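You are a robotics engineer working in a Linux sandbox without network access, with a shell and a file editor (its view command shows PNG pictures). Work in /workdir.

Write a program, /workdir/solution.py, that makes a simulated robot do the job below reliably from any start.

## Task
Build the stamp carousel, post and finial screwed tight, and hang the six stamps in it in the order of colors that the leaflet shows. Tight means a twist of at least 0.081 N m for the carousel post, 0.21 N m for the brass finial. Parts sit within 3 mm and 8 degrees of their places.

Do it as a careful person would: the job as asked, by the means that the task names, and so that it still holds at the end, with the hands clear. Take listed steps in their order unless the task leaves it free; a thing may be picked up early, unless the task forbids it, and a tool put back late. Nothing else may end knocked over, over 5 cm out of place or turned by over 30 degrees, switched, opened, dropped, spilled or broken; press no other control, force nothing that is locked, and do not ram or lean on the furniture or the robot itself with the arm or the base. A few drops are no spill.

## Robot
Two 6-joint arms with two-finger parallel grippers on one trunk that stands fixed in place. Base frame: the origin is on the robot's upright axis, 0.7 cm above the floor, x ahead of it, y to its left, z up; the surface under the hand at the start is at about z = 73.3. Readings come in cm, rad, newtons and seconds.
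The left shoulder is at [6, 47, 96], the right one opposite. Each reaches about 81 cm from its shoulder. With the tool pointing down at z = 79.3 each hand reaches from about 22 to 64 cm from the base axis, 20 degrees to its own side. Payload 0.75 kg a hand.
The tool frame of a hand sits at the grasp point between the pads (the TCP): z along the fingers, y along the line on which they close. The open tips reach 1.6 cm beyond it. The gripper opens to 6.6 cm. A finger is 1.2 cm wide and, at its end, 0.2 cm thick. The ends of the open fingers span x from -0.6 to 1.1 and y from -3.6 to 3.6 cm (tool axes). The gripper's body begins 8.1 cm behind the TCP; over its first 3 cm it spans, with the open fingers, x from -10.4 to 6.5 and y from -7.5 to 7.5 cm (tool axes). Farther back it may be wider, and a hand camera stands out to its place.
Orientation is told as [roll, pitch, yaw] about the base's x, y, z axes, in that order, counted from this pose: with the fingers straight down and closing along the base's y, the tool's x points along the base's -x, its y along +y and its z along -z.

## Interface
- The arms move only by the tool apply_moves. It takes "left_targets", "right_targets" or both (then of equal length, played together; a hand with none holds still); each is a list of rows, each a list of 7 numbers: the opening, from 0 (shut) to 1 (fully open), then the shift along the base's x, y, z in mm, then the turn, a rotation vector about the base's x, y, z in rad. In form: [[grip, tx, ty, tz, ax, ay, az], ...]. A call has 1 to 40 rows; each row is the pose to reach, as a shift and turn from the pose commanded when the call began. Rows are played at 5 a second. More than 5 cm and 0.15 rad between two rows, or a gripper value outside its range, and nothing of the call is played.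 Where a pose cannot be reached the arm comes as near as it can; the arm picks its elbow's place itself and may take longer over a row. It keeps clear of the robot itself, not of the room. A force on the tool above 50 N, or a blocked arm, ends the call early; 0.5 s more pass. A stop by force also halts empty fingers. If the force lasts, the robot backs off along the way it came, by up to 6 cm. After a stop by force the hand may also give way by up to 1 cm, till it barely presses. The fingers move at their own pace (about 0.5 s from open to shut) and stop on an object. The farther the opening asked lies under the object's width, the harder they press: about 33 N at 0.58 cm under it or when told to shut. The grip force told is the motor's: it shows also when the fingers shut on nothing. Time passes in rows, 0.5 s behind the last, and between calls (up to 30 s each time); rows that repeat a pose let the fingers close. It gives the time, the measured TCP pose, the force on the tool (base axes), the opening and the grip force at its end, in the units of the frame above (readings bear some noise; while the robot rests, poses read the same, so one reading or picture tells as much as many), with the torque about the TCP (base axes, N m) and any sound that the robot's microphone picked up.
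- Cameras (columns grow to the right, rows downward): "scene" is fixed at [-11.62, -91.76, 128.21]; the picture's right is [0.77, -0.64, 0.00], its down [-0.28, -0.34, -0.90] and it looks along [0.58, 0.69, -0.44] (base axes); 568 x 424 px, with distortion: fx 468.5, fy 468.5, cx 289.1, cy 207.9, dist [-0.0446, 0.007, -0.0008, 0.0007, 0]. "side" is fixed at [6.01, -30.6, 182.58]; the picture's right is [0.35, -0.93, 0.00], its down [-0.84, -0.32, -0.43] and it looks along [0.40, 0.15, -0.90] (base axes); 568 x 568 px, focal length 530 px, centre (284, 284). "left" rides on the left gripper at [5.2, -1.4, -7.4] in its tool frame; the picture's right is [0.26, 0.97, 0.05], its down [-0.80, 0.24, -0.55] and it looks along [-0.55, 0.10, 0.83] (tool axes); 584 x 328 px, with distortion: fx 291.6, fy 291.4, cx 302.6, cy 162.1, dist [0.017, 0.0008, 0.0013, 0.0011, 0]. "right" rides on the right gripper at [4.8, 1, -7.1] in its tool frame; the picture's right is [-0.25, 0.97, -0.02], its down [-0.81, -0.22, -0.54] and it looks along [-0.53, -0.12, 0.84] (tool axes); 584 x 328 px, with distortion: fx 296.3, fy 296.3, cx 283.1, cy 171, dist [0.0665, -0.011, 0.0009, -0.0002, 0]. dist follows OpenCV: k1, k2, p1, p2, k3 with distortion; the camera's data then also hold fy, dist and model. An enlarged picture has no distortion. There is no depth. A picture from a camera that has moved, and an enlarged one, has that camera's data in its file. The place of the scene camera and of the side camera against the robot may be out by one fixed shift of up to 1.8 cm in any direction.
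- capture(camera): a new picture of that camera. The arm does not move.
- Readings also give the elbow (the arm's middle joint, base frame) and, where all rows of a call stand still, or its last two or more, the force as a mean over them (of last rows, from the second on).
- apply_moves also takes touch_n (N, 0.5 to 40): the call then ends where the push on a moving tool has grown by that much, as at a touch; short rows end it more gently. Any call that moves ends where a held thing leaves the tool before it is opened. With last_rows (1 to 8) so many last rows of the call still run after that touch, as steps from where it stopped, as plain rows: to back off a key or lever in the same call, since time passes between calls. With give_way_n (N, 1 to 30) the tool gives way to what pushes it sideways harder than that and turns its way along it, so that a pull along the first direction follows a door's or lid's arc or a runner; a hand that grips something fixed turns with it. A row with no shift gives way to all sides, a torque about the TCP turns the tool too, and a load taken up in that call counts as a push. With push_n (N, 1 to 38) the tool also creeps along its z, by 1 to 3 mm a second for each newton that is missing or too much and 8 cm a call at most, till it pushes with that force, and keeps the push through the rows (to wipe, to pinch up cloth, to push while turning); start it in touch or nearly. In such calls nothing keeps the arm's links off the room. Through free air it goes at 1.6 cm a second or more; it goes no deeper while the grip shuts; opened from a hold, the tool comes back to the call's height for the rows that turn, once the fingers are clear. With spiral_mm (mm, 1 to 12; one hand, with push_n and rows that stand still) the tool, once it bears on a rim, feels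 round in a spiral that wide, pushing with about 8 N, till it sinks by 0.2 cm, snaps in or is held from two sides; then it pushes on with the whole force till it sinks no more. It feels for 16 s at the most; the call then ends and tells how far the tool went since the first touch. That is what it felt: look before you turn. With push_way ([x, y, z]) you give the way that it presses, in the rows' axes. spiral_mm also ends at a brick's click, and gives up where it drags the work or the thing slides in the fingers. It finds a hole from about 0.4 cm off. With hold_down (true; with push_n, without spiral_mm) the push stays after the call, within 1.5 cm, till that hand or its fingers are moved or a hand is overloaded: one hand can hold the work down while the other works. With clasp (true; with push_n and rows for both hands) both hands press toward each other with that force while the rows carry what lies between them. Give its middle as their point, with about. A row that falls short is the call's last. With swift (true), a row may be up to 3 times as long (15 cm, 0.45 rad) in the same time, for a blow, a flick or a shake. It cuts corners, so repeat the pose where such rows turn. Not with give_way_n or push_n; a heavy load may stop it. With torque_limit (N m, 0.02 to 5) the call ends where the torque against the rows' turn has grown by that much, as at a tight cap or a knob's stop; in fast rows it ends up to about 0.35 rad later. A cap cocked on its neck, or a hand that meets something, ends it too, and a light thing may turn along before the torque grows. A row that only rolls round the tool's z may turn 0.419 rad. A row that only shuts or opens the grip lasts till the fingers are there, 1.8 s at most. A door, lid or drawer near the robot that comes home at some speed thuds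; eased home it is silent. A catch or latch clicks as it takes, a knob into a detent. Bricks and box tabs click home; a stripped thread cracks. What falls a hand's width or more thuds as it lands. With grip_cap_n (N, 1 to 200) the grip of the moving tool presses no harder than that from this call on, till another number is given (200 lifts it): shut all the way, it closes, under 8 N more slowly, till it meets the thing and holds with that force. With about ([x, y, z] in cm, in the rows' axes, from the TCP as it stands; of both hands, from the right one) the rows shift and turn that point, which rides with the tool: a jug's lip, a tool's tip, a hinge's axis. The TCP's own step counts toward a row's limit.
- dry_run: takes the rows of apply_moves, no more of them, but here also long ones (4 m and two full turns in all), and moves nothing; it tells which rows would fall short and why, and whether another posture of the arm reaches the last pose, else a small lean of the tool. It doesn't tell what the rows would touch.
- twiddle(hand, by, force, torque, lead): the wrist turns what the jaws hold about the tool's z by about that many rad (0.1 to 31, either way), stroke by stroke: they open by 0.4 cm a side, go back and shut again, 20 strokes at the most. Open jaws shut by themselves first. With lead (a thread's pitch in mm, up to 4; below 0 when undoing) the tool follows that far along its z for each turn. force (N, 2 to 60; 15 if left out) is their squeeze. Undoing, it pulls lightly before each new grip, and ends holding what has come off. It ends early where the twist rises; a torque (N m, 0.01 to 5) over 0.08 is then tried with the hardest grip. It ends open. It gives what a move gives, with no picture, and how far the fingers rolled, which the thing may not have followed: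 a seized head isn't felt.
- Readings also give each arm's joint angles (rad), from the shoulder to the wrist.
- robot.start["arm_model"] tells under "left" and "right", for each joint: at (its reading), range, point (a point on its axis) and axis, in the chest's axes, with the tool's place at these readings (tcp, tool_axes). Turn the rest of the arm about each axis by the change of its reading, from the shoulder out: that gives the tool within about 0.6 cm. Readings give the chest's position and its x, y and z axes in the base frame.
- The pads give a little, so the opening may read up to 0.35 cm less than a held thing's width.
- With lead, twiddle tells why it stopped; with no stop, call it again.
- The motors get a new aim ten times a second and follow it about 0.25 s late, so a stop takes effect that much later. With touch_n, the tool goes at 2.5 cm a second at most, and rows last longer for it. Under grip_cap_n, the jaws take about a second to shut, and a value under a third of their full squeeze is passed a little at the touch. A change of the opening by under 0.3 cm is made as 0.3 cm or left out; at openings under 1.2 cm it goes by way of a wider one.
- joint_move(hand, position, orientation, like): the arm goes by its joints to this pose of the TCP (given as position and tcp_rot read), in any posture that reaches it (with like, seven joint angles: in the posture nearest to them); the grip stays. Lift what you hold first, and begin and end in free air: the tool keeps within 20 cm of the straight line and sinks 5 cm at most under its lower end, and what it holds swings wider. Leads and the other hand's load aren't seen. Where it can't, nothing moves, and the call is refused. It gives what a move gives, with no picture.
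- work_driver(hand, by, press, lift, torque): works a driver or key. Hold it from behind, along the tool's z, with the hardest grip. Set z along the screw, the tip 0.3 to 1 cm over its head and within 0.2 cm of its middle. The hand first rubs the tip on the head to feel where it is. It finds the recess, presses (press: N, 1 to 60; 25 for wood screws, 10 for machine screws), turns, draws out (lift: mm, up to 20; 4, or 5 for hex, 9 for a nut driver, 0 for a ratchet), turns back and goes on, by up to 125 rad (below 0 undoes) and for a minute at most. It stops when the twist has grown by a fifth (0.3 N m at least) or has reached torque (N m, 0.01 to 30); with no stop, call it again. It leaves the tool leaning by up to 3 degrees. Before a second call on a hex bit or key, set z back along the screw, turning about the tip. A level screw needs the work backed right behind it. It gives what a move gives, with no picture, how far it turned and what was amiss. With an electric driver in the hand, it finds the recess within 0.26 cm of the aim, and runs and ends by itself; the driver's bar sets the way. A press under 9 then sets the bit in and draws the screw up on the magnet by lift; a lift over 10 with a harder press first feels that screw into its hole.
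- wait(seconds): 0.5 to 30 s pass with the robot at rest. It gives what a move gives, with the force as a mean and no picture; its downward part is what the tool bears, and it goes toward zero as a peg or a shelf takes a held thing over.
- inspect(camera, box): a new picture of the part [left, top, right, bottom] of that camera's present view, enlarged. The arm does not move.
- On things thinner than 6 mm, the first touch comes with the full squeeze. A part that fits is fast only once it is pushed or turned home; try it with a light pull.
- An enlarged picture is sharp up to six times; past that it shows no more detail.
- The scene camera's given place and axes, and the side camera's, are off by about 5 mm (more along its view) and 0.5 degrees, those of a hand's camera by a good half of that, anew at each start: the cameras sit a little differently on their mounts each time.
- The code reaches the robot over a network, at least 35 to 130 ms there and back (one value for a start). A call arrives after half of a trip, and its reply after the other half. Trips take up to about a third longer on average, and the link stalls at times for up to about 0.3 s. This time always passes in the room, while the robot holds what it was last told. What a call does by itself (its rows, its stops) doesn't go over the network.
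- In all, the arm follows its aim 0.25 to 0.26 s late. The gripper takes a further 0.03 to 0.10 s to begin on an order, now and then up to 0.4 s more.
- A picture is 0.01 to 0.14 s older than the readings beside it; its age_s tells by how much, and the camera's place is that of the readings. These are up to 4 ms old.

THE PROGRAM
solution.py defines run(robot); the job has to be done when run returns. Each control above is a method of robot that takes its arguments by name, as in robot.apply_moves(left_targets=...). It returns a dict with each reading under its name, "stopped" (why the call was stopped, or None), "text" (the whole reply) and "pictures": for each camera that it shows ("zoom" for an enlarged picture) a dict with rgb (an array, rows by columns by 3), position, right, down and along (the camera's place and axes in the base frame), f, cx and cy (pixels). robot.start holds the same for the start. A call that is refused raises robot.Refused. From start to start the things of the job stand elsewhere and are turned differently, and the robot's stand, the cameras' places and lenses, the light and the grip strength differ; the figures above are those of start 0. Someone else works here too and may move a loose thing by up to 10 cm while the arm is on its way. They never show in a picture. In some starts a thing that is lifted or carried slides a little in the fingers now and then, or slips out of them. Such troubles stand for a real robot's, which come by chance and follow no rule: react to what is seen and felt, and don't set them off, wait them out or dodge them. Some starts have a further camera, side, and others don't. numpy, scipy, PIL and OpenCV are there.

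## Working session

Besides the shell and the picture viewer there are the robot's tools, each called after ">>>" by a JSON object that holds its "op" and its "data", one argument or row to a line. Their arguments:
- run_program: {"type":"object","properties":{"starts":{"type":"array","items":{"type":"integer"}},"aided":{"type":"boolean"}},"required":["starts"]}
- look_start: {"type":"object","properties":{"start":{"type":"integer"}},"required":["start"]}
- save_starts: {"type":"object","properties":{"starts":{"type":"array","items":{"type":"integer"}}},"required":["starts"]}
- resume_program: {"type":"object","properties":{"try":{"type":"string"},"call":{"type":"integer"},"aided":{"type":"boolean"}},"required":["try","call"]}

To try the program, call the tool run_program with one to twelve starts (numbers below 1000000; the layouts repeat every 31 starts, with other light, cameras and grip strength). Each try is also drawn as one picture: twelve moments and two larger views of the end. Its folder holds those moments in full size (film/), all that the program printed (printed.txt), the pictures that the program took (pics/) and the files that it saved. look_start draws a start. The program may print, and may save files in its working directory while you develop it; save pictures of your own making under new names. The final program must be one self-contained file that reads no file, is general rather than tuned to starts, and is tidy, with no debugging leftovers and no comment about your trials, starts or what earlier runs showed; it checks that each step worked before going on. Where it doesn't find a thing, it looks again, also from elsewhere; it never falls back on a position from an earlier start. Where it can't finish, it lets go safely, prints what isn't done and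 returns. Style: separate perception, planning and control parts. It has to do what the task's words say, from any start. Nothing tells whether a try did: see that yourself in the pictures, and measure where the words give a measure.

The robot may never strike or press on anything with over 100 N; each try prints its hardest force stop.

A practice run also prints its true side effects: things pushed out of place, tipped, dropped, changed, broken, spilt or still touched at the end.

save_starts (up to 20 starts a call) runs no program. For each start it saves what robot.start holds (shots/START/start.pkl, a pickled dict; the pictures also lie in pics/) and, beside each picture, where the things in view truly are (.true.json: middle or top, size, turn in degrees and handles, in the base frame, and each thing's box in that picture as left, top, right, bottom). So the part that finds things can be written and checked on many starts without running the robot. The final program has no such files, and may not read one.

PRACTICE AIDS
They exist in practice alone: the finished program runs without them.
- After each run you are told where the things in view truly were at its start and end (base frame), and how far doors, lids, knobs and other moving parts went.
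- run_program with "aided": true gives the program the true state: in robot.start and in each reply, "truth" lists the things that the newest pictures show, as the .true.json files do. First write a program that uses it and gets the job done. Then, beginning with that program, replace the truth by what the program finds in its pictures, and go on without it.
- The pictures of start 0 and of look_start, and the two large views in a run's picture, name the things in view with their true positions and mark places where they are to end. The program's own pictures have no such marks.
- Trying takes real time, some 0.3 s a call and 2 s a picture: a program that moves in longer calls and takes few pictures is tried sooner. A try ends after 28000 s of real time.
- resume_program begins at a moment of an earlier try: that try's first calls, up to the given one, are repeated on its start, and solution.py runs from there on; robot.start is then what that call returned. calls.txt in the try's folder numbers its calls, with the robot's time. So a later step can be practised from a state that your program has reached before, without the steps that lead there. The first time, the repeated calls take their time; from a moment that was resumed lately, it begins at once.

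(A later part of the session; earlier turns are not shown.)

```bash
cd /workdir/dev && wc -l src/*.py && cat build.sh && cat src/70_job.py
```

```text
    43 src/00_head.py
   163 src/10_geom.py
   173 src/15_shapes.py
   212 src/20_views.py
   199 src/25_fit.py
    65 src/30_leaflet.py
   427 src/35_scene.py
    79 src/40_plan.py
    48 src/42_viewpoints.py
   271 src/44_transfers.py
   201 src/50_arm.py
   226 src/55_hand.py
   269 src/60_skills.py
   217 src/70_job.py
  2593 total
#!/bin/bash
# usage: build.sh [extra files appended]
cd /workdir/dev; cat src/*.py "$@" > /workdir/solution.py; python3 -m py_compile /workdir/solution.py && wc -l /workdir/solution.py
# ======================================================================================
# The job
# ======================================================================================

class Job:
    """The steps of the leaflet, each tried again after a fresh look round if it goes wrong."""

    TRIES, MOST_STEPS = 7, 28

    def __init__(self, robot):
        link = Link(robot)
        self.arms = [Arm(link, side) for side in SIDES]
        self.hands = {arm.side: Hand(arm) for arm in self.arms}
        self.hands["left"].partner, self.hands["right"].partner = self.hands["right"], self.hands["left"]
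        self.scene = self.order = self.site = self.screwing = None
        self.readings, self.seats, self.hung = itertools.count(), {}, set()
        self.steps = [("read the leaflet", "leaflet", self.read), ("get the foot into reach", "foot", self.set_foot),
                      ("screw the post tight", "post", self.screw_on), ("put the disc on", "disc", self.put_on),
                      ("screw the finial tight", "finial", self.screw_on)]

    def run(self):
        """Does the steps, and goes on with the other stamps if one can't be hung. Returns the steps not done."""
        failed, count = [], itertools.count()
        while self.steps and next(count) < self.MOST_STEPS:
            title, name, step = self.steps[0]
            if not self.insist(step, name):
                if failed or name not in COLOURS:
                    break
                failed.append(title)
            self.steps.pop(0)
        if self.scene and not any(self.attempt(self.clear_hands) for _ in range(3)):
            failed.append("get the hands clear")
        return failed + [title for title, _, _ in self.steps]

    @staticmethod
    def attempt(action, *arguments):
        """Whether the action ran to its end."""
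        try:
            action(*arguments)
        except Exception as trouble:
            print(f"{type(trouble).__name__}: {trouble}.")
            return False
        return True

    def insist(self, step, name):
        for arm in self.arms:
            arm.tried.clear()
        return any(self.attempt(self.try_step, step, name, number) for number in range(self.TRIES))

    def try_step(self, step, name, number):
        if self.scene and (number or name not in self.scene.things):
            self.clear_hands()
            self.look_round([name], number)
        step(name)

    def clear_hands(self):
        for hand in self.hands.values():
            hand.withdraw()

    @staticmethod
    def tour(arm, postures):
        """Pictures from postures high over the table."""
        views = []
        for posture in postures:
            if arm.sweep(np.linspace(arm.posture, posture, 30)[1:]):
                raise Trouble(f"the {arm.side} arm is held up")
            views.append(arm.look())
        arm.sweep(np.linspace(arm.posture, rest_posture(arm), 30)[1:])
        return views

    def read(self, _):
        """Calibrates the arms on the leaflet and reads the order of the colours."""
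        for arm in self.arms:
            arm.glide(shifted(arm.pose, (arm.kinematics.shoulder[2] + 10 - arm.pose[2, 3]) * UP), 1.0)
            self.tour(arm, [])
        views, attempt = [], next(self.readings)
        for arm in self.arms:
            views += self.tour(arm, leaflet_postures(arm, attempt))
        calibration = Calibration(views, [arm.errors for arm in self.arms]).solve()
        self.order, leaflet = read_leaflet(calibration)
        self.scene = Scene(leaflet)
        for hand in self.hands.values():
            hand.scene = self.scene
        self.steps += [(f"hang the {colour} stamp", colour, self.hang) for colour in self.order]
        self.steps.append(("look the carousel over", "disc", self.look_over))

    def look_round(self, needed, number):
        """Finds everything anew; looks from more places, and for odd poses, if something is lost or in doubt."""
        scene, views = self.scene, []
        doubtful = number > 1 or (number and any(name not in scene.things for name in needed))
        for turn in range(3):
            for hand in self.hands.values():
                hand.open(FULL_OPENING)
                for posture in survey_postures(hand.arm, max(number - 1, 0) + turn):
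                    if hand.planner().allows(posture, Planner.MARGIN):
                        hand.go(posture)
                        views.append(hand.look())
                hand.rest()
            missing = Survey(scene, views).run(thorough=doubtful or turn > 0)
            if not missing:
                break
        if set(missing) & {"foot", *needed}:
            raise Trouble("not found: " + ", ".join(str(Thing(name)) for name in missing))
        scene.first_views = scene.first_views or views

    def fetch(self, name, poses, shifts):
        """Gets a thing into a hand that can take it to one of these poses. Returns the hand and the pose."""
        for _ in range(6):
            hop = Transfer(self.scene, self.arms, self.scene.things[name]).first_hop(poses, shifts)
            hand = self.hands[hop.side]
            try:
                hand.pick(hop)
            except Surprise:
                hand.withdraw()
                continue
            hand.arm.tried.append(hop.goal @ hop.grasp)
            if hop.final:
                return hand, hop.goal
            hand.put_down(hop.goal)
        raise Trouble(f"no good grip on {Thing(name)} was found")

    def set_foot(self, name):
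        """Slides the foot to where the arms can build on it."""
        for _ in range(3):
            foot = self.scene.things[name]
            if self.site is None or norm(self.site - foot.level(0)) > 2.5:
                self.site = building_site(self.scene, self.arms)
            way = self.site - foot.level(0)
            if norm(way) < 2.5:
                return
            hop = Transfer(self.scene, self.arms, foot, stud_grasps(foot, way), tight=True).best_grasp([way / 2, way])
            self.hands[hop.side].slide_foot(hop, self.site)
        raise Trouble("the foot does not come into reach")

    def screw_on(self, name):
        if name in self.scene.mounted:
            self.screwing.return_to_work()
        else:
            if name == "post":
                self.set_foot("foot")
            self.screwing = Screwing(self.fetch(name, all_round(self.scene.stud_top(name)), [4 * UP])[0], name)
            self.screwing.start()
        hand = self.screwing.hand
        self.screwing.finish()
        hand.back_off()
        if name == "post":
            measure_post(hand)
        else:
            self.scene.measure_carousel([hand.look()], 0.6)

    def put_on(self, name):
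        if name not in self.scene.mounted:
            hand, goal = self.fetch(name, all_round(self.scene.things["post"].level(POST_SHOULDER)), [5.5 * UP])
            hand.travel(hand.tool_for(shifted(goal, 5.5 * UP)))
            find_post(hand)
            lower_disc(hand)

    def hands_near(self, points):
        return sorted(self.hands.values(), key=lambda hand: norm(points - hand.arm.kinematics.shoulder).sum())

    def hang(self, colour):
        scene = self.scene
        stamps = [thing.middle for thing in scene.others(*scene.mounted) if thing.kind == "stamp"]
        shoulder = self.hands_near(stamps)[0].arm.kinematics.shoulder
        if not self.seats:      # the far seats are filled first, while no stamps hang in the way
            first = max(range(6), key=lambda number: norm(scene.seat(number + 1)[:3, 3] - shoulder))
            self.seats = {name: number % 6 for number, name in enumerate(self.order, first)}
        number = self.seats[colour]
        self.hung.discard(colour)
        for _ in range(3):
            try:
                Hanging(self.get_to_slot(colour), number).let_down()
                self.review(colour)
            except OutOfReach:
                angle = azimuth(scene.seat(number + 1)[:3, 1]) - azimuth(shoulder - scene.things["disc"].middle)
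                if np.cos(angle) > 0.8:
                    raise
                self.screwing.turn_carousel(angle % (2 * np.pi))
            if colour in scene.mounted:
                return self.hung.add(colour)
        raise Trouble(f"{Thing(colour)} does not sit well")

    def get_to_slot(self, colour):
        """Returns a hand that holds the stamp before its slot, or in it."""
        scene, number = self.scene, self.seats[colour]
        slot = scene.slot_of(scene.things[colour])
        if slot is not None:
            hop = Transfer(scene, self.arms, scene.things[colour]).best_grasp(Hanging.way_out(scene.seat(slot)))
            hand = self.hands[hop.side]
            Hanging(hand, slot).take_hold(hop)
            if slot == number:
                return hand
            Hanging(hand, slot).lead_out()
            hand.withdraw()
        seat = scene.seat(number)
        hand, goal = self.fetch(colour, [seat, turned(seat, np.pi * UP)], Hanging.way_out(seat))
        Hanging(hand, number).bring(goal)
        return hand

    def review(self, colour):
        for hand in self.hands_near(place(self.scene.seat(self.seats[colour]), [0, 8, 0])):
            with contextlib.suppress(OutOfSight):
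                return self.scene.review(colour, self.seats[colour], look_under_rim(hand, colour))

    def look_over(self, _):
        """Looks at each hung stamp once more; those that sit badly are to be hung anew, and looked over again."""
        for colour in self.order:
            if colour in self.scene.mounted:
                self.review(colour)
        upset = [colour for colour in self.order if colour in self.hung and colour not in self.scene.mounted]
        if upset:
            self.steps += [(f"hang the {colour} stamp anew", colour, self.hang) for colour in upset] + self.steps[:1]


def run(robot):
    left_over = Job(robot).run()
    print("Not done: " + "; ".join(left_over) + "." if left_over else "The carousel is built and the stamps hang in it.")
```

```bash
cd /workdir/dev && cat src/60_skills.py
```

```text
# ======================================================================================
# Control: joining the parts
# ======================================================================================

def search_pattern(*radii):
    """No shift, then rings of level shifts."""
    return [np.zeros(3)] + [radius * heading(angle) for ring, radius in enumerate(radii, 1)
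                            for angle in np.arange(6 * ring) * np.pi / 3 / ring]


class Screwing:
    """Screws the post onto the foot, or the finial onto the post, stroke by stroke."""

    FIRST_ROLL, STROKE = -2.4, 4.7
    PRESS, HARD_PRESSES = 3.0, (7.0, 12.0, 18.0, 18.0)
    RISE, RESERVE = 0.06, 0.075     # N m: the twist that shows that a part is down, and what is added to be sure

    def __init__(self, hand, name):
        self.hand, self.arm, self.scene = hand, hand.arm, hand.scene
        self.name, self.screw = name, SCREWS[name]
        self.drag, self.angle = [], 0.0

    def _over_stud(self, shift):
        """The pose of the load with its mouth at a shift from the top of the stud, and the wrist wound back."""
        mouth = self.scene.stud_top(self.name) + shift
        return make_pose(mouth, pointing_down(self.arm.kinematics, mouth, self.FIRST_ROLL) @ self.hand.load.pose)

    def _look_at_both(self, views, level):
        views.append(self.hand.look(level))
        self.scene.measure_carousel(views[-2:], level)
        load = self.hand.load
        if lean(load.pose, -UP) > 0.1 or norm(load.level(0)[:2]) > 0.45:
            raise Trouble(f"{load} sits askew in the fingers")

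    def start(self):
        """Sets the load on the stud and turns it until the thread has centred it and draws it down."""
        hand, views = self.hand, []
        hand.travel(hand.tool_for(self._over_stud(4 * UP)))
        self._look_at_both(views, 0.4)
        hand.carry(self._over_stud(1.0 * UP))
        self._look_at_both(views, 0.2)
        for attempt in range(4):
            hand.carry(self._over_stud(0.3 * UP * (attempt == 0)), 0.2, touching=attempt > 0)
            hand.align(self._over_stud(0.3 * UP * (attempt == 0)))
            hand.require(self.arm.bear(self.PRESS + 2))
            if self._catches(0.18 + 0.04 * attempt):
                hand.require(self.arm.bear(0))
                hand.let_go()
                self.scene.mount(self.name)
                return
            hand.require(self.arm.roll(-self.STROKE - 0.4))
            self.angle = 0.0
        raise Trouble(f"the thread of {hand.load} does not catch")

    def _catches(self, play):
        height = self.arm.pose[2, 3]
        self._turn(1.2)
        sinking = height - self.arm.pose[2, 3]
        try:
            self._look_at_both([], 0.2)
        except Trouble:
            if not self.hand.grips(self.hand.load):
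                raise
            return False
        mouth = self.hand.held.level(0) - self.scene.stud_top(self.name)
        return sinking > 0.025 and norm(mouth[:2]) < play + 0.2 * (mouth[2] < -0.2)

    def finish(self):
        """Runs the part down until the twist rises, and tightens it."""
        hand, presses = self.hand, list(self.HARD_PRESSES)
        while presses:
            turns_left = self.screw.turns - (self.angle + self.STROKE) / (2 * np.pi)
            self._grip_anew(self.FIRST_ROLL, self.screw.off_axis, self.screw.grip_force)
            hand.require(self.arm.bear(self.PRESS))
            seated = self._turn(0.3, watchful=True) if turns_left < 1.2 else self._turn(1.2)
            self._ease_and_open()
            if seated or turns_left < -0.5:
                twist = self._tighten(presses[0])
                if twist > self.screw.tight + (self.RESERVE if len(presses) > 2 else 0.02):
                    return
                if twist > self.RISE or turns_left < -3:
                    presses.pop(0)
        raise Trouble(f"the {self.name} does not get tight")

    def return_to_work(self):
        """Brings the open fingers over the part, whose thread has caught before."""
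        thing = self.scene.things[self.name]
        self.hand.open(opening_for(thing))
        self.hand.travel(pointing_down(self.arm.kinematics, thing.level(thing.shape.height) + 4 * UP, self.FIRST_ROLL))
        self.scene.measure(self.name, [self.hand.look()], freedom(0.5, 0.3))

    def turn_carousel(self, angle):
        """Turns the whole carousel clockwise by its tight finial, for a stroke at most."""
        self.return_to_work()
        self._grip_anew(self.FIRST_ROLL, self.screw.off_axis, 200)
        count = int(np.ceil(min(angle, self.STROKE) / 0.8))
        for step in [min(angle, self.STROKE) / count] * count:
            self.hand.require(self.arm.bear(0) or self.arm.roll(step, 0.1))
            self.scene.follow_turn(self.hand.look(), -0.8 * step)    # the finial slips a little in the fingers
        self._ease_and_open()
        self.hand.back_off()
        self.scene.follow_turn(self.hand.look(), 0.0)

    def _grip_anew(self, roll, off_axis, force):
        hand, arm = self.hand, self.arm
        hand.require(arm.roll(roll - arm.posture[5] * arm.kinematics.mirror))
        thing = self.scene.measure(self.name, [hand.look()], freedom(0.25, 0.12))
        tool = (pointing_down(arm.kinematics, thing.level(self.screw.tips) + TIPS * UP, roll)
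                @ make_pose([-off_axis, 0, 0]))
        if norm((tool - arm.pose)[:3, 3]) > 0.5:
            hand.move(tool, 0.3)
        arm.settle(tool, TIPS * UP, 0.1, 0.15)
        hand.shut_on(thing, force)

    def _ease_and_open(self):
        self.hand.require(self.arm.bear(0))
        self.hand.open(opening_for(self.scene.things[self.name]))

    def _turn(self, step, watchful=False):
        """Rolls for a stroke. Returns True if it stopped because the twist rose over what free turning takes."""
        count = int(np.ceil(self.STROKE / step))
        for _ in range(count):
            self.hand.require(self.arm.roll(self.STROKE / count))
            self.angle += self.STROKE / count
            if watchful and self._twist(1) > self.RISE - 0.01 and self._twist(4) > self.RISE:
                return True
            self.drag.append(self.arm.twist())
        return False

    def _twist(self, readings):
        return self.arm.twist(readings) - np.median(self.drag)

    def _tighten(self, press):
        """Twists with the hardest grip, leaning on the part so that the foot stays. Returns the twist reached."""
        self._grip_anew(0.0, PAD_MIDDLE, 200)
        self.hand.require(self.arm.bear(press))
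        wanted, twists = self.screw.tight + self.RESERVE, []
        while len(twists) < 25 and max(twists, default=0) <= wanted:
            self.hand.require(self.arm.roll(0.02))
            twists.append(self._twist(4 if self._twist(1) > wanted - 0.02 else 1))
        self._ease_and_open()
        return twists[-1] if twists[-1] > wanted else np.mean(twists[-10:])


def measure_post(hand):
    """Takes the mean of where the post is seen from all round, which evens out the camera's errors."""
    top, posts = hand.scene.things["post"].level(SHAPES["post"].height), []
    for roll in (-2.1, 0.0, 2.1):
        hand.travel(pointing_down(hand.arm.kinematics, top + 3.2 * UP, roll))
        posts.append(hand.scene.measure("post", [hand.look()], freedom(0.25, 0.1)))
    hand.scene.put(posts[0].at(make_pose(np.mean([post.level(0) for post in posts], axis=0), posts[0].pose)))


def find_post(hand):
    """Feels for the top of the post with the bore of the disc that is in the fingers."""
    top, axis = hand.scene.things["post"].level(SHAPES["post"].height), hand.load.pose[:3, 2]

    def over_post(shift):
        return make_pose(top + shift, straightened(hand.held).pose)

    for shift in search_pattern(0.2, 0.4):
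        hand.carry(over_post(shift + 1.0 * UP))
        hand.look(0.25)
        if lean(hand.load.pose, axis) > 0.45:
            break
        hand.carry(over_post(shift + 0.3 * UP), 0.2)
        hand.align(over_post(shift + 0.3 * UP))
        hand.carry(over_post(shift - 0.65 * UP), 0.1, touching=True)
        if hand.held.level(0)[2] < top[2] - 0.25:
            return
    raise Trouble("the disc does not find the post")


def lower_disc(hand):
    """Slides the disc down the post onto the shoulder, and wiggles it to and fro where it sticks."""
    shoulder, start = hand.scene.things["post"].level(POST_SHOULDER)[2], straightened(hand.held).pose
    height, wiggles = start[2, 3], 0
    while height > shoulder - 0.55 and wiggles < 24:
        aside = min(0.1 * np.sqrt(wiggles), 0.3) * heading(2.6 * wiggles)
        hand.carry(shifted(start, aside + (height - 0.65 - start[2, 3]) * UP), 0.1, touching=True)
        before, height = height, hand.held.level(0)[2]
        if height > before - 0.15:
            wiggles += 1
            if height < shoulder + 0.5:
                hand.require(hand.arm.bear(0))
                hand.let_go()
                hand.scene.mount("disc")
                return hand.back_off()
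    raise Trouble("the disc does not come to rest on the post's shoulder")


def look_under_rim(hand, name):
    """A picture of the disc in which the block of a stamp that hangs under it shows best how it is turned."""
    scene = hand.scene
    stamp, disc = scene.things[name], scene.things["disc"]
    top, outward = stamp.level(stamp.shape.height), heading(azimuth(stamp.middle - disc.middle))

    def worth(view):
        probes = EdgeProbes(view, stamp, scene.others(name), 60)
        motion = norm(probes.jacobian[:, 5]) * np.sqrt(probes.share / max(len(probes.points), 1))
        return motion * min(share_in_sight(view, disc, scene.others("disc")), 0.45) - 1.5

    tools = [make_pose(top + out * outward + height * UP, tool_axes(azimuth(outward) + turn))
             for out, height, turn in box((-3, 0, 3, 6), (5, 9), np.arange(8) * np.pi / 4)]
    reaching = 0.3 * heading(azimuth(top - hand.arm.kinematics.shoulder) - np.pi / 2)
    hand.open(FULL_OPENING)
    return hand.look_from(tools + [turned(tool, reaching) for tool in tools], worth)


class Hanging:
    """Leads a stamp's neck through a slot of the disc and lets the knob down on the seat."""

    def __init__(self, hand, number):
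        self.hand, self.scene, self.number = hand, hand.scene, number

    @staticmethod
    def way_out(seat):
        """Shifts from a seat: up, out of the slot, and clear of the disc."""
        return [0.7 * UP, 2.8 * seat[:3, 1] + 0.7 * UP, 3.8 * seat[:3, 1] + 3.5 * UP]

    def _seat(self, shift=np.zeros(3)):
        """The load's pose at a shift from its seat, with a slight bias away from the slot."""
        inward = -self.scene.seat(self.number)[:3, 1]
        return shifted(self.scene.seat_for(self.hand.held, self.number), shift + 0.04 * inward)

    def _stage(self, number):
        return self._seat(self.way_out(self.scene.seat(self.number))[number])

    def bring(self, goal):
        """Brings the load from afar to the mouth of its slot; `goal` tells which way round."""
        hand, scene = self.hand, self.scene
        views = [hand.look_at("disc", hand.tool_for(goal))]
        scene.measure_carousel(views, 0.5)
        hand.travel(hand.tool_for(self._stage(2)))
        hand.carry(self._stage(1))
        scene.measure_carousel(views + [hand.look()], 0.2)
        hand.align(self._stage(1), KNOB_UNDERSIDE, 0.1)

    def take_hold(self, hop):
        """Grips a stamp that is in the slot, and lifts its knob off the disc."""
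        hand = self.hand
        self.scene.measure_carousel(hand.approach(hop), 0.4)
        hand.seize(hop.name)
        hand.move(shifted(hand.arm.pose, 0.5 * UP), 0.1, touching=True)

    def lead_out(self):
        for stage in range(3):
            self.hand.carry(self._stage(stage), 0.15, touching=True)

    def let_down(self):
        """Leads the load along the slot, sets it on its seat and lets go."""
        hand, scene = self.hand, self.scene
        try:
            hand.carry(self._stage(0), 0.12, touching=True)
            view = hand.look()
            if share_in_sight(view, scene.things["disc"], scene.others("disc")) > 0.08:
                scene.measure_carousel([view], 0.15)
            if norm((hand.held.level(KNOB_UNDERSIDE) - self._seat()[:3, 3])[:2]) > 0.9:
                raise Trouble(f"{hand.load} does not go into its slot")
            hand.align(self._seat(0.3 * UP), KNOB_UNDERSIDE, 0.07)
        except Trouble:
            if hand.grips(hand.load):
                self.lead_out()
            raise
        hand.carry(self._seat(), 0.1, touching=True)
        hand.let_go()
        hand.back_off()
```

```bash
cd /workdir/dev && cat src/55_hand.py src/42_viewpoints.py
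```

```text
# ======================================================================================
# Control: taking, carrying and putting down
# ======================================================================================

class Hand:
    """One arm at work in the scene. `load` is what it holds, posed in the tool's frame."""

    def __init__(self, arm):
        self.arm = arm
        self.scene = self.partner = self.load = self.view = None

    @property
    def held(self):
        return self.load.at(self.arm.pose @ self.load.pose)

    @property
    def empty(self):
        return self.arm.opening < 0.4

    def require(self, reason):
        """Raises if the robot ended a move early."""
        if reason:
            raise Trouble(f"the {self.arm.side} arm stopped: {reason}")

    def planner(self):
        other = self.partner.arm
        obstacles = np.vstack([self.scene.obstacles(), hand_points(other.kinematics, other.posture)])
        return Planner(self.arm.kinematics, obstacles, self.scene.table + BOARD_THICKNESS, self.arm.opening, self.load)

    def go(self, posture):
        """Takes a free way to a posture."""
        way = self.planner().route(self.arm.posture, posture)
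        if way is None or self.arm.kinematics.slack(posture) < -0.1:
            raise Trouble(f"the {self.arm.side} arm has no free way")
        self.require(self.arm.sweep(way, 0.7 if self.load else 1.0))

    def travel(self, tool):
        """Takes a free way to a tool pose, once the other arm has made room."""
        self.partner.rest()
        self.go(self.arm.kinematics.solve(tool))

    def rest(self):
        if norm(self.arm.posture - rest_posture(self.arm)) > 0.1:
            self.go(rest_posture(self.arm))

    def move(self, tool, pace=0.5, touching=False, lag=1.2):
        """Goes straight to a tool pose; unless it may touch something, it has to get there but for a lag."""
        self.require(self.arm.glide(tool, pace, touching=touching))
        self.require(not touching and norm((tool - self.arm.pose)[:3, 3]) > lag and "something is in its way")

    def open(self, width):
        if abs(self.arm.grip * FULL_OPENING - width) > 0.1:
            self.require(self.arm.set_grip(width))

    def tool_for(self, pose):
        """The tool's pose that puts the load at a pose."""
        return pose @ inverse(self.load.pose)

    def carry(self, pose, pace=0.3, touching=False):
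        self.move(self.tool_for(pose), pace, touching)

    def align(self, pose, height=0.0, level=0.06):
        """Brings the point of the load's axis at this height finely to where the pose has it."""
        self.arm.settle(self.tool_for(pose), self.load.level(height), level, 0.15)

    def grips(self, thing):
        return -0.6 < self.arm.opening - GRIPS[thing.kind].width * thing.scale < 0.35

    def look(self, slip=0.15):
        """Takes a picture, and sees in it how the load now sits in the fingers."""
        view = self.view = self.arm.look()
        if self.load:
            if not self.grips(self.load):
                raise Trouble(f"{self.load} is not in the fingers")
            spread = np.array([slip, 0.08, slip, 0.015, GRIPS[self.load.kind].swing * slip, 0.25 * slip, 0])
            guess = self.load.at(view.tool @ self.load.pose)
            fit = refit(guess, [view], spread, self.scene.others(), view.tool, slipped(guess, view.tool))
            if not fit.convincing:
                raise Trouble(f"{self.load} is not seen in the fingers")
            self.load, view.carried = fit.thing.at(inverse(view.tool) @ fit.thing.pose), [fit.thing]
        return view

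    def look_from(self, tools, worth):
        """Takes a picture from the free one of some tool poses whose view is worth most, and more than nothing."""
        self.partner.rest()
        planner = self.planner()
        tools = [tool for tool in tools if planner.allows(self.arm.kinematics.solve(tool), 1.5)]
        worths = [worth(self.view.imagined(tool, self.arm.opening)) for tool in tools]
        if max(worths, default=0) <= 0:
            raise OutOfSight(f"the {self.arm.side} arm has no good place to look from")
        self.travel(tools[np.argmax(worths)])
        return self.look(0.3)

    def look_at(self, name, tool):
        """Takes a picture from a place near a tool pose where the fingers and the load hide little of a thing."""
        thing, others, steps = self.scene.things[name], self.scene.others(name), np.linspace(-12, 12, 9)

        def worth(view):
            share = share_in_sight(view, thing, others)
            return ((share > 0.06) + min(share, 0.55) - 0.015 * norm((view.tool - tool)[:3, 3])
                    - 0.02 * bool(self.load) * self.scene.peril(view.tool[:3, 3]))

        return self.look_from([shifted(tool, shift) for shift in box(steps, steps, (3, 6, 10, 14))], worth)

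    def shut_on(self, thing, force=200):
        self.require(self.arm.set_grip(0.0, grip_cap_n=force))
        if not self.grips(thing):
            raise Trouble(f"the fingers missed {thing}")

    def seize(self, name):
        """Shuts the fingers on a thing that lies between them; from now on it is the load."""
        self.shut_on(self.scene.things[name])
        thing = self.scene.take(name)
        self.load = thing.at(inverse(self.arm.pose) @ thing.pose)
        self.load.pose[1, 3] -= self.load.level(GRIPS[thing.kind].height)[1]

    def approach(self, hop):
        """Brings the open fingers round a thing, looking at it twice on the way. Returns the pictures."""
        planned, views = self.scene.things[hop.name].pose, []

        def tool_as_seen(level, height):
            views.append(self.look())
            thing = self.scene.measure(hop.name, views, freedom(level, height, 0.03 * (lean(planned) > 0.01), 0.05))
            if lean(thing.pose, planned[:3, 2]) > 0.3:
                raise Surprise(f"{thing} leans otherwise than it seemed to")
            return thing.pose @ hop.grasp

        self.arm.tried.append(planned @ hop.grasp)
        self.open(hop.opening)
        self.travel(backed(planned @ hop.grasp, HOVER))
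        tool = tool_as_seen(0.5, 0.15)
        self.move(backed(tool, HOVER / 2))
        self.move(tool, 0.3)
        self.arm.settle(tool_as_seen(0.2, 0.2), TIPS * UP, 0.1, 0.12)
        return views

    def pick(self, hop):
        """Grips a thing and lifts it; it goes back if it is held fast or is then not seen in the fingers."""
        self.approach(hop)
        self.seize(hop.name)
        down = self.arm.pose
        try:
            self.move(shifted(down, Transfer.LIFT[0]), 0.3, lag=0.8)
            self.look(0.3)
        except Trouble:
            if not self.empty:
                self.set_on_ground(down)
            raise
        self._trim_camera()

    def _trim_camera(self):
        """The fingers hold the load right between them; if the picture says otherwise, the camera's seat is out."""
        correction = np.array([0, -0.7, 0]) * np.clip(self.load.level(GRIPS[self.load.kind].height), -0.2, 0.2)
        self.arm.errors.values[6:9] += correction @ self.arm.mount[:3, :3]
        self.load.pose = shifted(self.load.pose, correction)

    def let_go(self):
        thing = self.scene.put(self.held)
        self.load = None
        self.open(opening_for(thing))

    def back_off(self):
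        self.move(backed(self.arm.pose, HOVER / 2), 0.3, touching=True)
        self.move(backed(self.arm.pose, HOVER / 2))

    def set_on_ground(self, tool):
        """Lowers the load step by step until the ground bears it or the tool is just past a pose, and lets go."""
        start, goal = self.arm.pose, shifted(tool, -0.4 * UP)
        for pose in between(start, goal, np.linspace(0, 1, 2 + int(norm((goal - start)[:3, 3]) / 0.7))[1:]):
            self.move(pose, 0.15, touching=True)
            if self.arm.pose[2, 3] > pose[2, 3] + 0.4:
                break
        self.require(self.arm.bear(0))
        self.let_go()

    def put_down(self, pose):
        self.travel(self.tool_for(shifted(pose, Transfer.LIFT[0])))
        with contextlib.suppress(Trouble):
            self.look(0.3)
            self.carry(shifted(pose, 1.4 * UP))
            self.align(shifted(pose, 0.9 * UP), level=0.3)
        self.set_on_ground(self.tool_for(pose))
        self.back_off()

    def slide_foot(self, hop, site):
        """Takes the heavy foot by its stud, right over the boss, and draws it along; eases it where it sticks."""
        self.approach(hop)
        foot = self.scene.things["foot"]
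        self.move(shifted(self.arm.pose, -0.55 * UP), 0.1, touching=True)
        self.shut_on(foot)
        self.require(self.arm.bear(0))
        start, way, lift = self.arm.pose, (site - foot.level(0)) * [1, 1, 0], 0.05
        for length in np.linspace(0, norm(way) + 0.8, 2 + int(norm(way) / 1.5))[1:]:
            goal = shifted(start, length * unit(way) + lift * UP)
            self.move(goal, 0.3, touching=True)
            lag = norm((goal - self.arm.pose)[:2, 3])
            lift += 0.3 * (lag > 2.2)
            if lag > 4.5:
                break
        self.move(make_pose(self.arm.pose[:3, 3], start), 0.15, touching=True)
        self.open(hop.opening)
        self.scene.put(foot.at(shifted(foot.pose, (self.arm.pose - start)[:3, 3] * [1, 1, 0])))
        self.back_off()
        self.scene.measure_carousel([self.look()], 0.6)

    def withdraw(self):
        """Gets clear of the work, and puts down what is still in the fingers unless that is fast."""
        self.arm.pause()
        if self.empty:
            self.load = None
        here = self.arm.pose
        if self.load and self.planner().clearance(self.arm.posture) < 1.5:
            self.move(shifted(here, 1.5 * UP), 0.2, touching=True)
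            if self.arm.pose[2, 3] < here[2, 3] + 0.7:
                self.set_on_ground(here)
            else:
                self.move(shifted(here, 4 * UP), 0.3, touching=True)
        if self.load:
            self.put_down(Transfer(self.scene, [self.arm], self.held, inverse(self.load.pose)[None]).parking_pose())
        elif self.planner().clearance(self.arm.posture) < 1.5:
            if self.arm.grip == 0:
                self.open(self.arm.opening + FINGER_ROOM)
            self.back_off()
        self.rest()


# ======================================================================================
# Planning: where to look from
# ======================================================================================

def polar_posture(arm, inward, radius, tilt):
    """A posture high over the table, swung `inward` degrees toward the other arm."""
    yaw = -OUTWARD[arm.side] * np.radians(inward)
    return arm.kinematics.solve(make_pose(arm.kinematics.shoulder + radius * heading(yaw) + 8 * UP,
                                          tool_axes(yaw, tilt)))


def rest_posture(arm):
    return polar_posture(arm, -5, 26, 0.1)


def survey_postures(arm, attempt):
    """Postures from which the camera sees the arm's side of the table; other ones for each attempt."""
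    swing, pull = ((0, 0), (10, 2), (-10, -2))[attempt % 3]
    return ([polar_posture(arm, inward + swing, 21.5 + pull, -0.3) for inward in (-12, 18, 48)]
            + [polar_posture(arm, inward + swing, 31 + pull, -0.2) for inward in (60, 40, 14, -12)]
            + [polar_posture(arm, inward + swing, 46 - 2 * abs(pull), -0.25) for inward in (0, 20, 40, 60)])


def leaflet_postures(arm, attempt, count=10):
    """Postures, as unlike as can be, from which the camera looks across the table; other ones for each attempt."""
    dice = np.random.default_rng(attempt)
    spot = np.array([70.0, (0, -20, 20)[attempt % 3], arm.kinematics.shoulder[2] - 9])
    eyes = dice.uniform([22, -8, 100], [44, 35, 120], (2000, 3)) * [1, OUTWARD[arm.side], 1]
    along = unit(spot + dice.uniform(-4, 4, eyes.shape) - eyes)
    right = unit(np.cross(UP, along))
    cameras = np.tile(np.eye(4), (len(eyes), 1, 1))
    cameras[:, :3, 3] = eyes
    cameras[:, :3, :3] = (np.dstack([right, np.cross(along, right), along])
                          @ axis_turns(2, dice.uniform(-1.6, 1.6, len(eyes))) @ rotation([-0.12, 0, 0]))
    tools = cameras @ inverse(arm.mount)
    postures = arm.kinematics.solve(tools)
    lowest = (tools[:, 2, :3] @ hand_solid(FULL_OPENING).corners.T).min(axis=1) + tools[:, 2, 3]
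    postures = postures[(arm.kinematics.slack(postures) > 0.05) & (postures[:, 4] > 0.3)
                        & (lowest > arm.kinematics.shoulder[2]) & (tools[:, 0, 3] < spot[0] - 20)]
    chosen = [rest_posture(arm)]
    for _ in range(count):
        gaps = norm((postures[:, None] - np.array(chosen)) * [2, 1, 1, 1, 1, 1]).min(axis=1)
        chosen.append(postures[gaps.argmax()])
    for k in range(1, count):
        chosen[k:] = sorted(chosen[k:], key=lambda posture, last=chosen[k - 1]: norm(posture - last))
    return chosen[1:]
```

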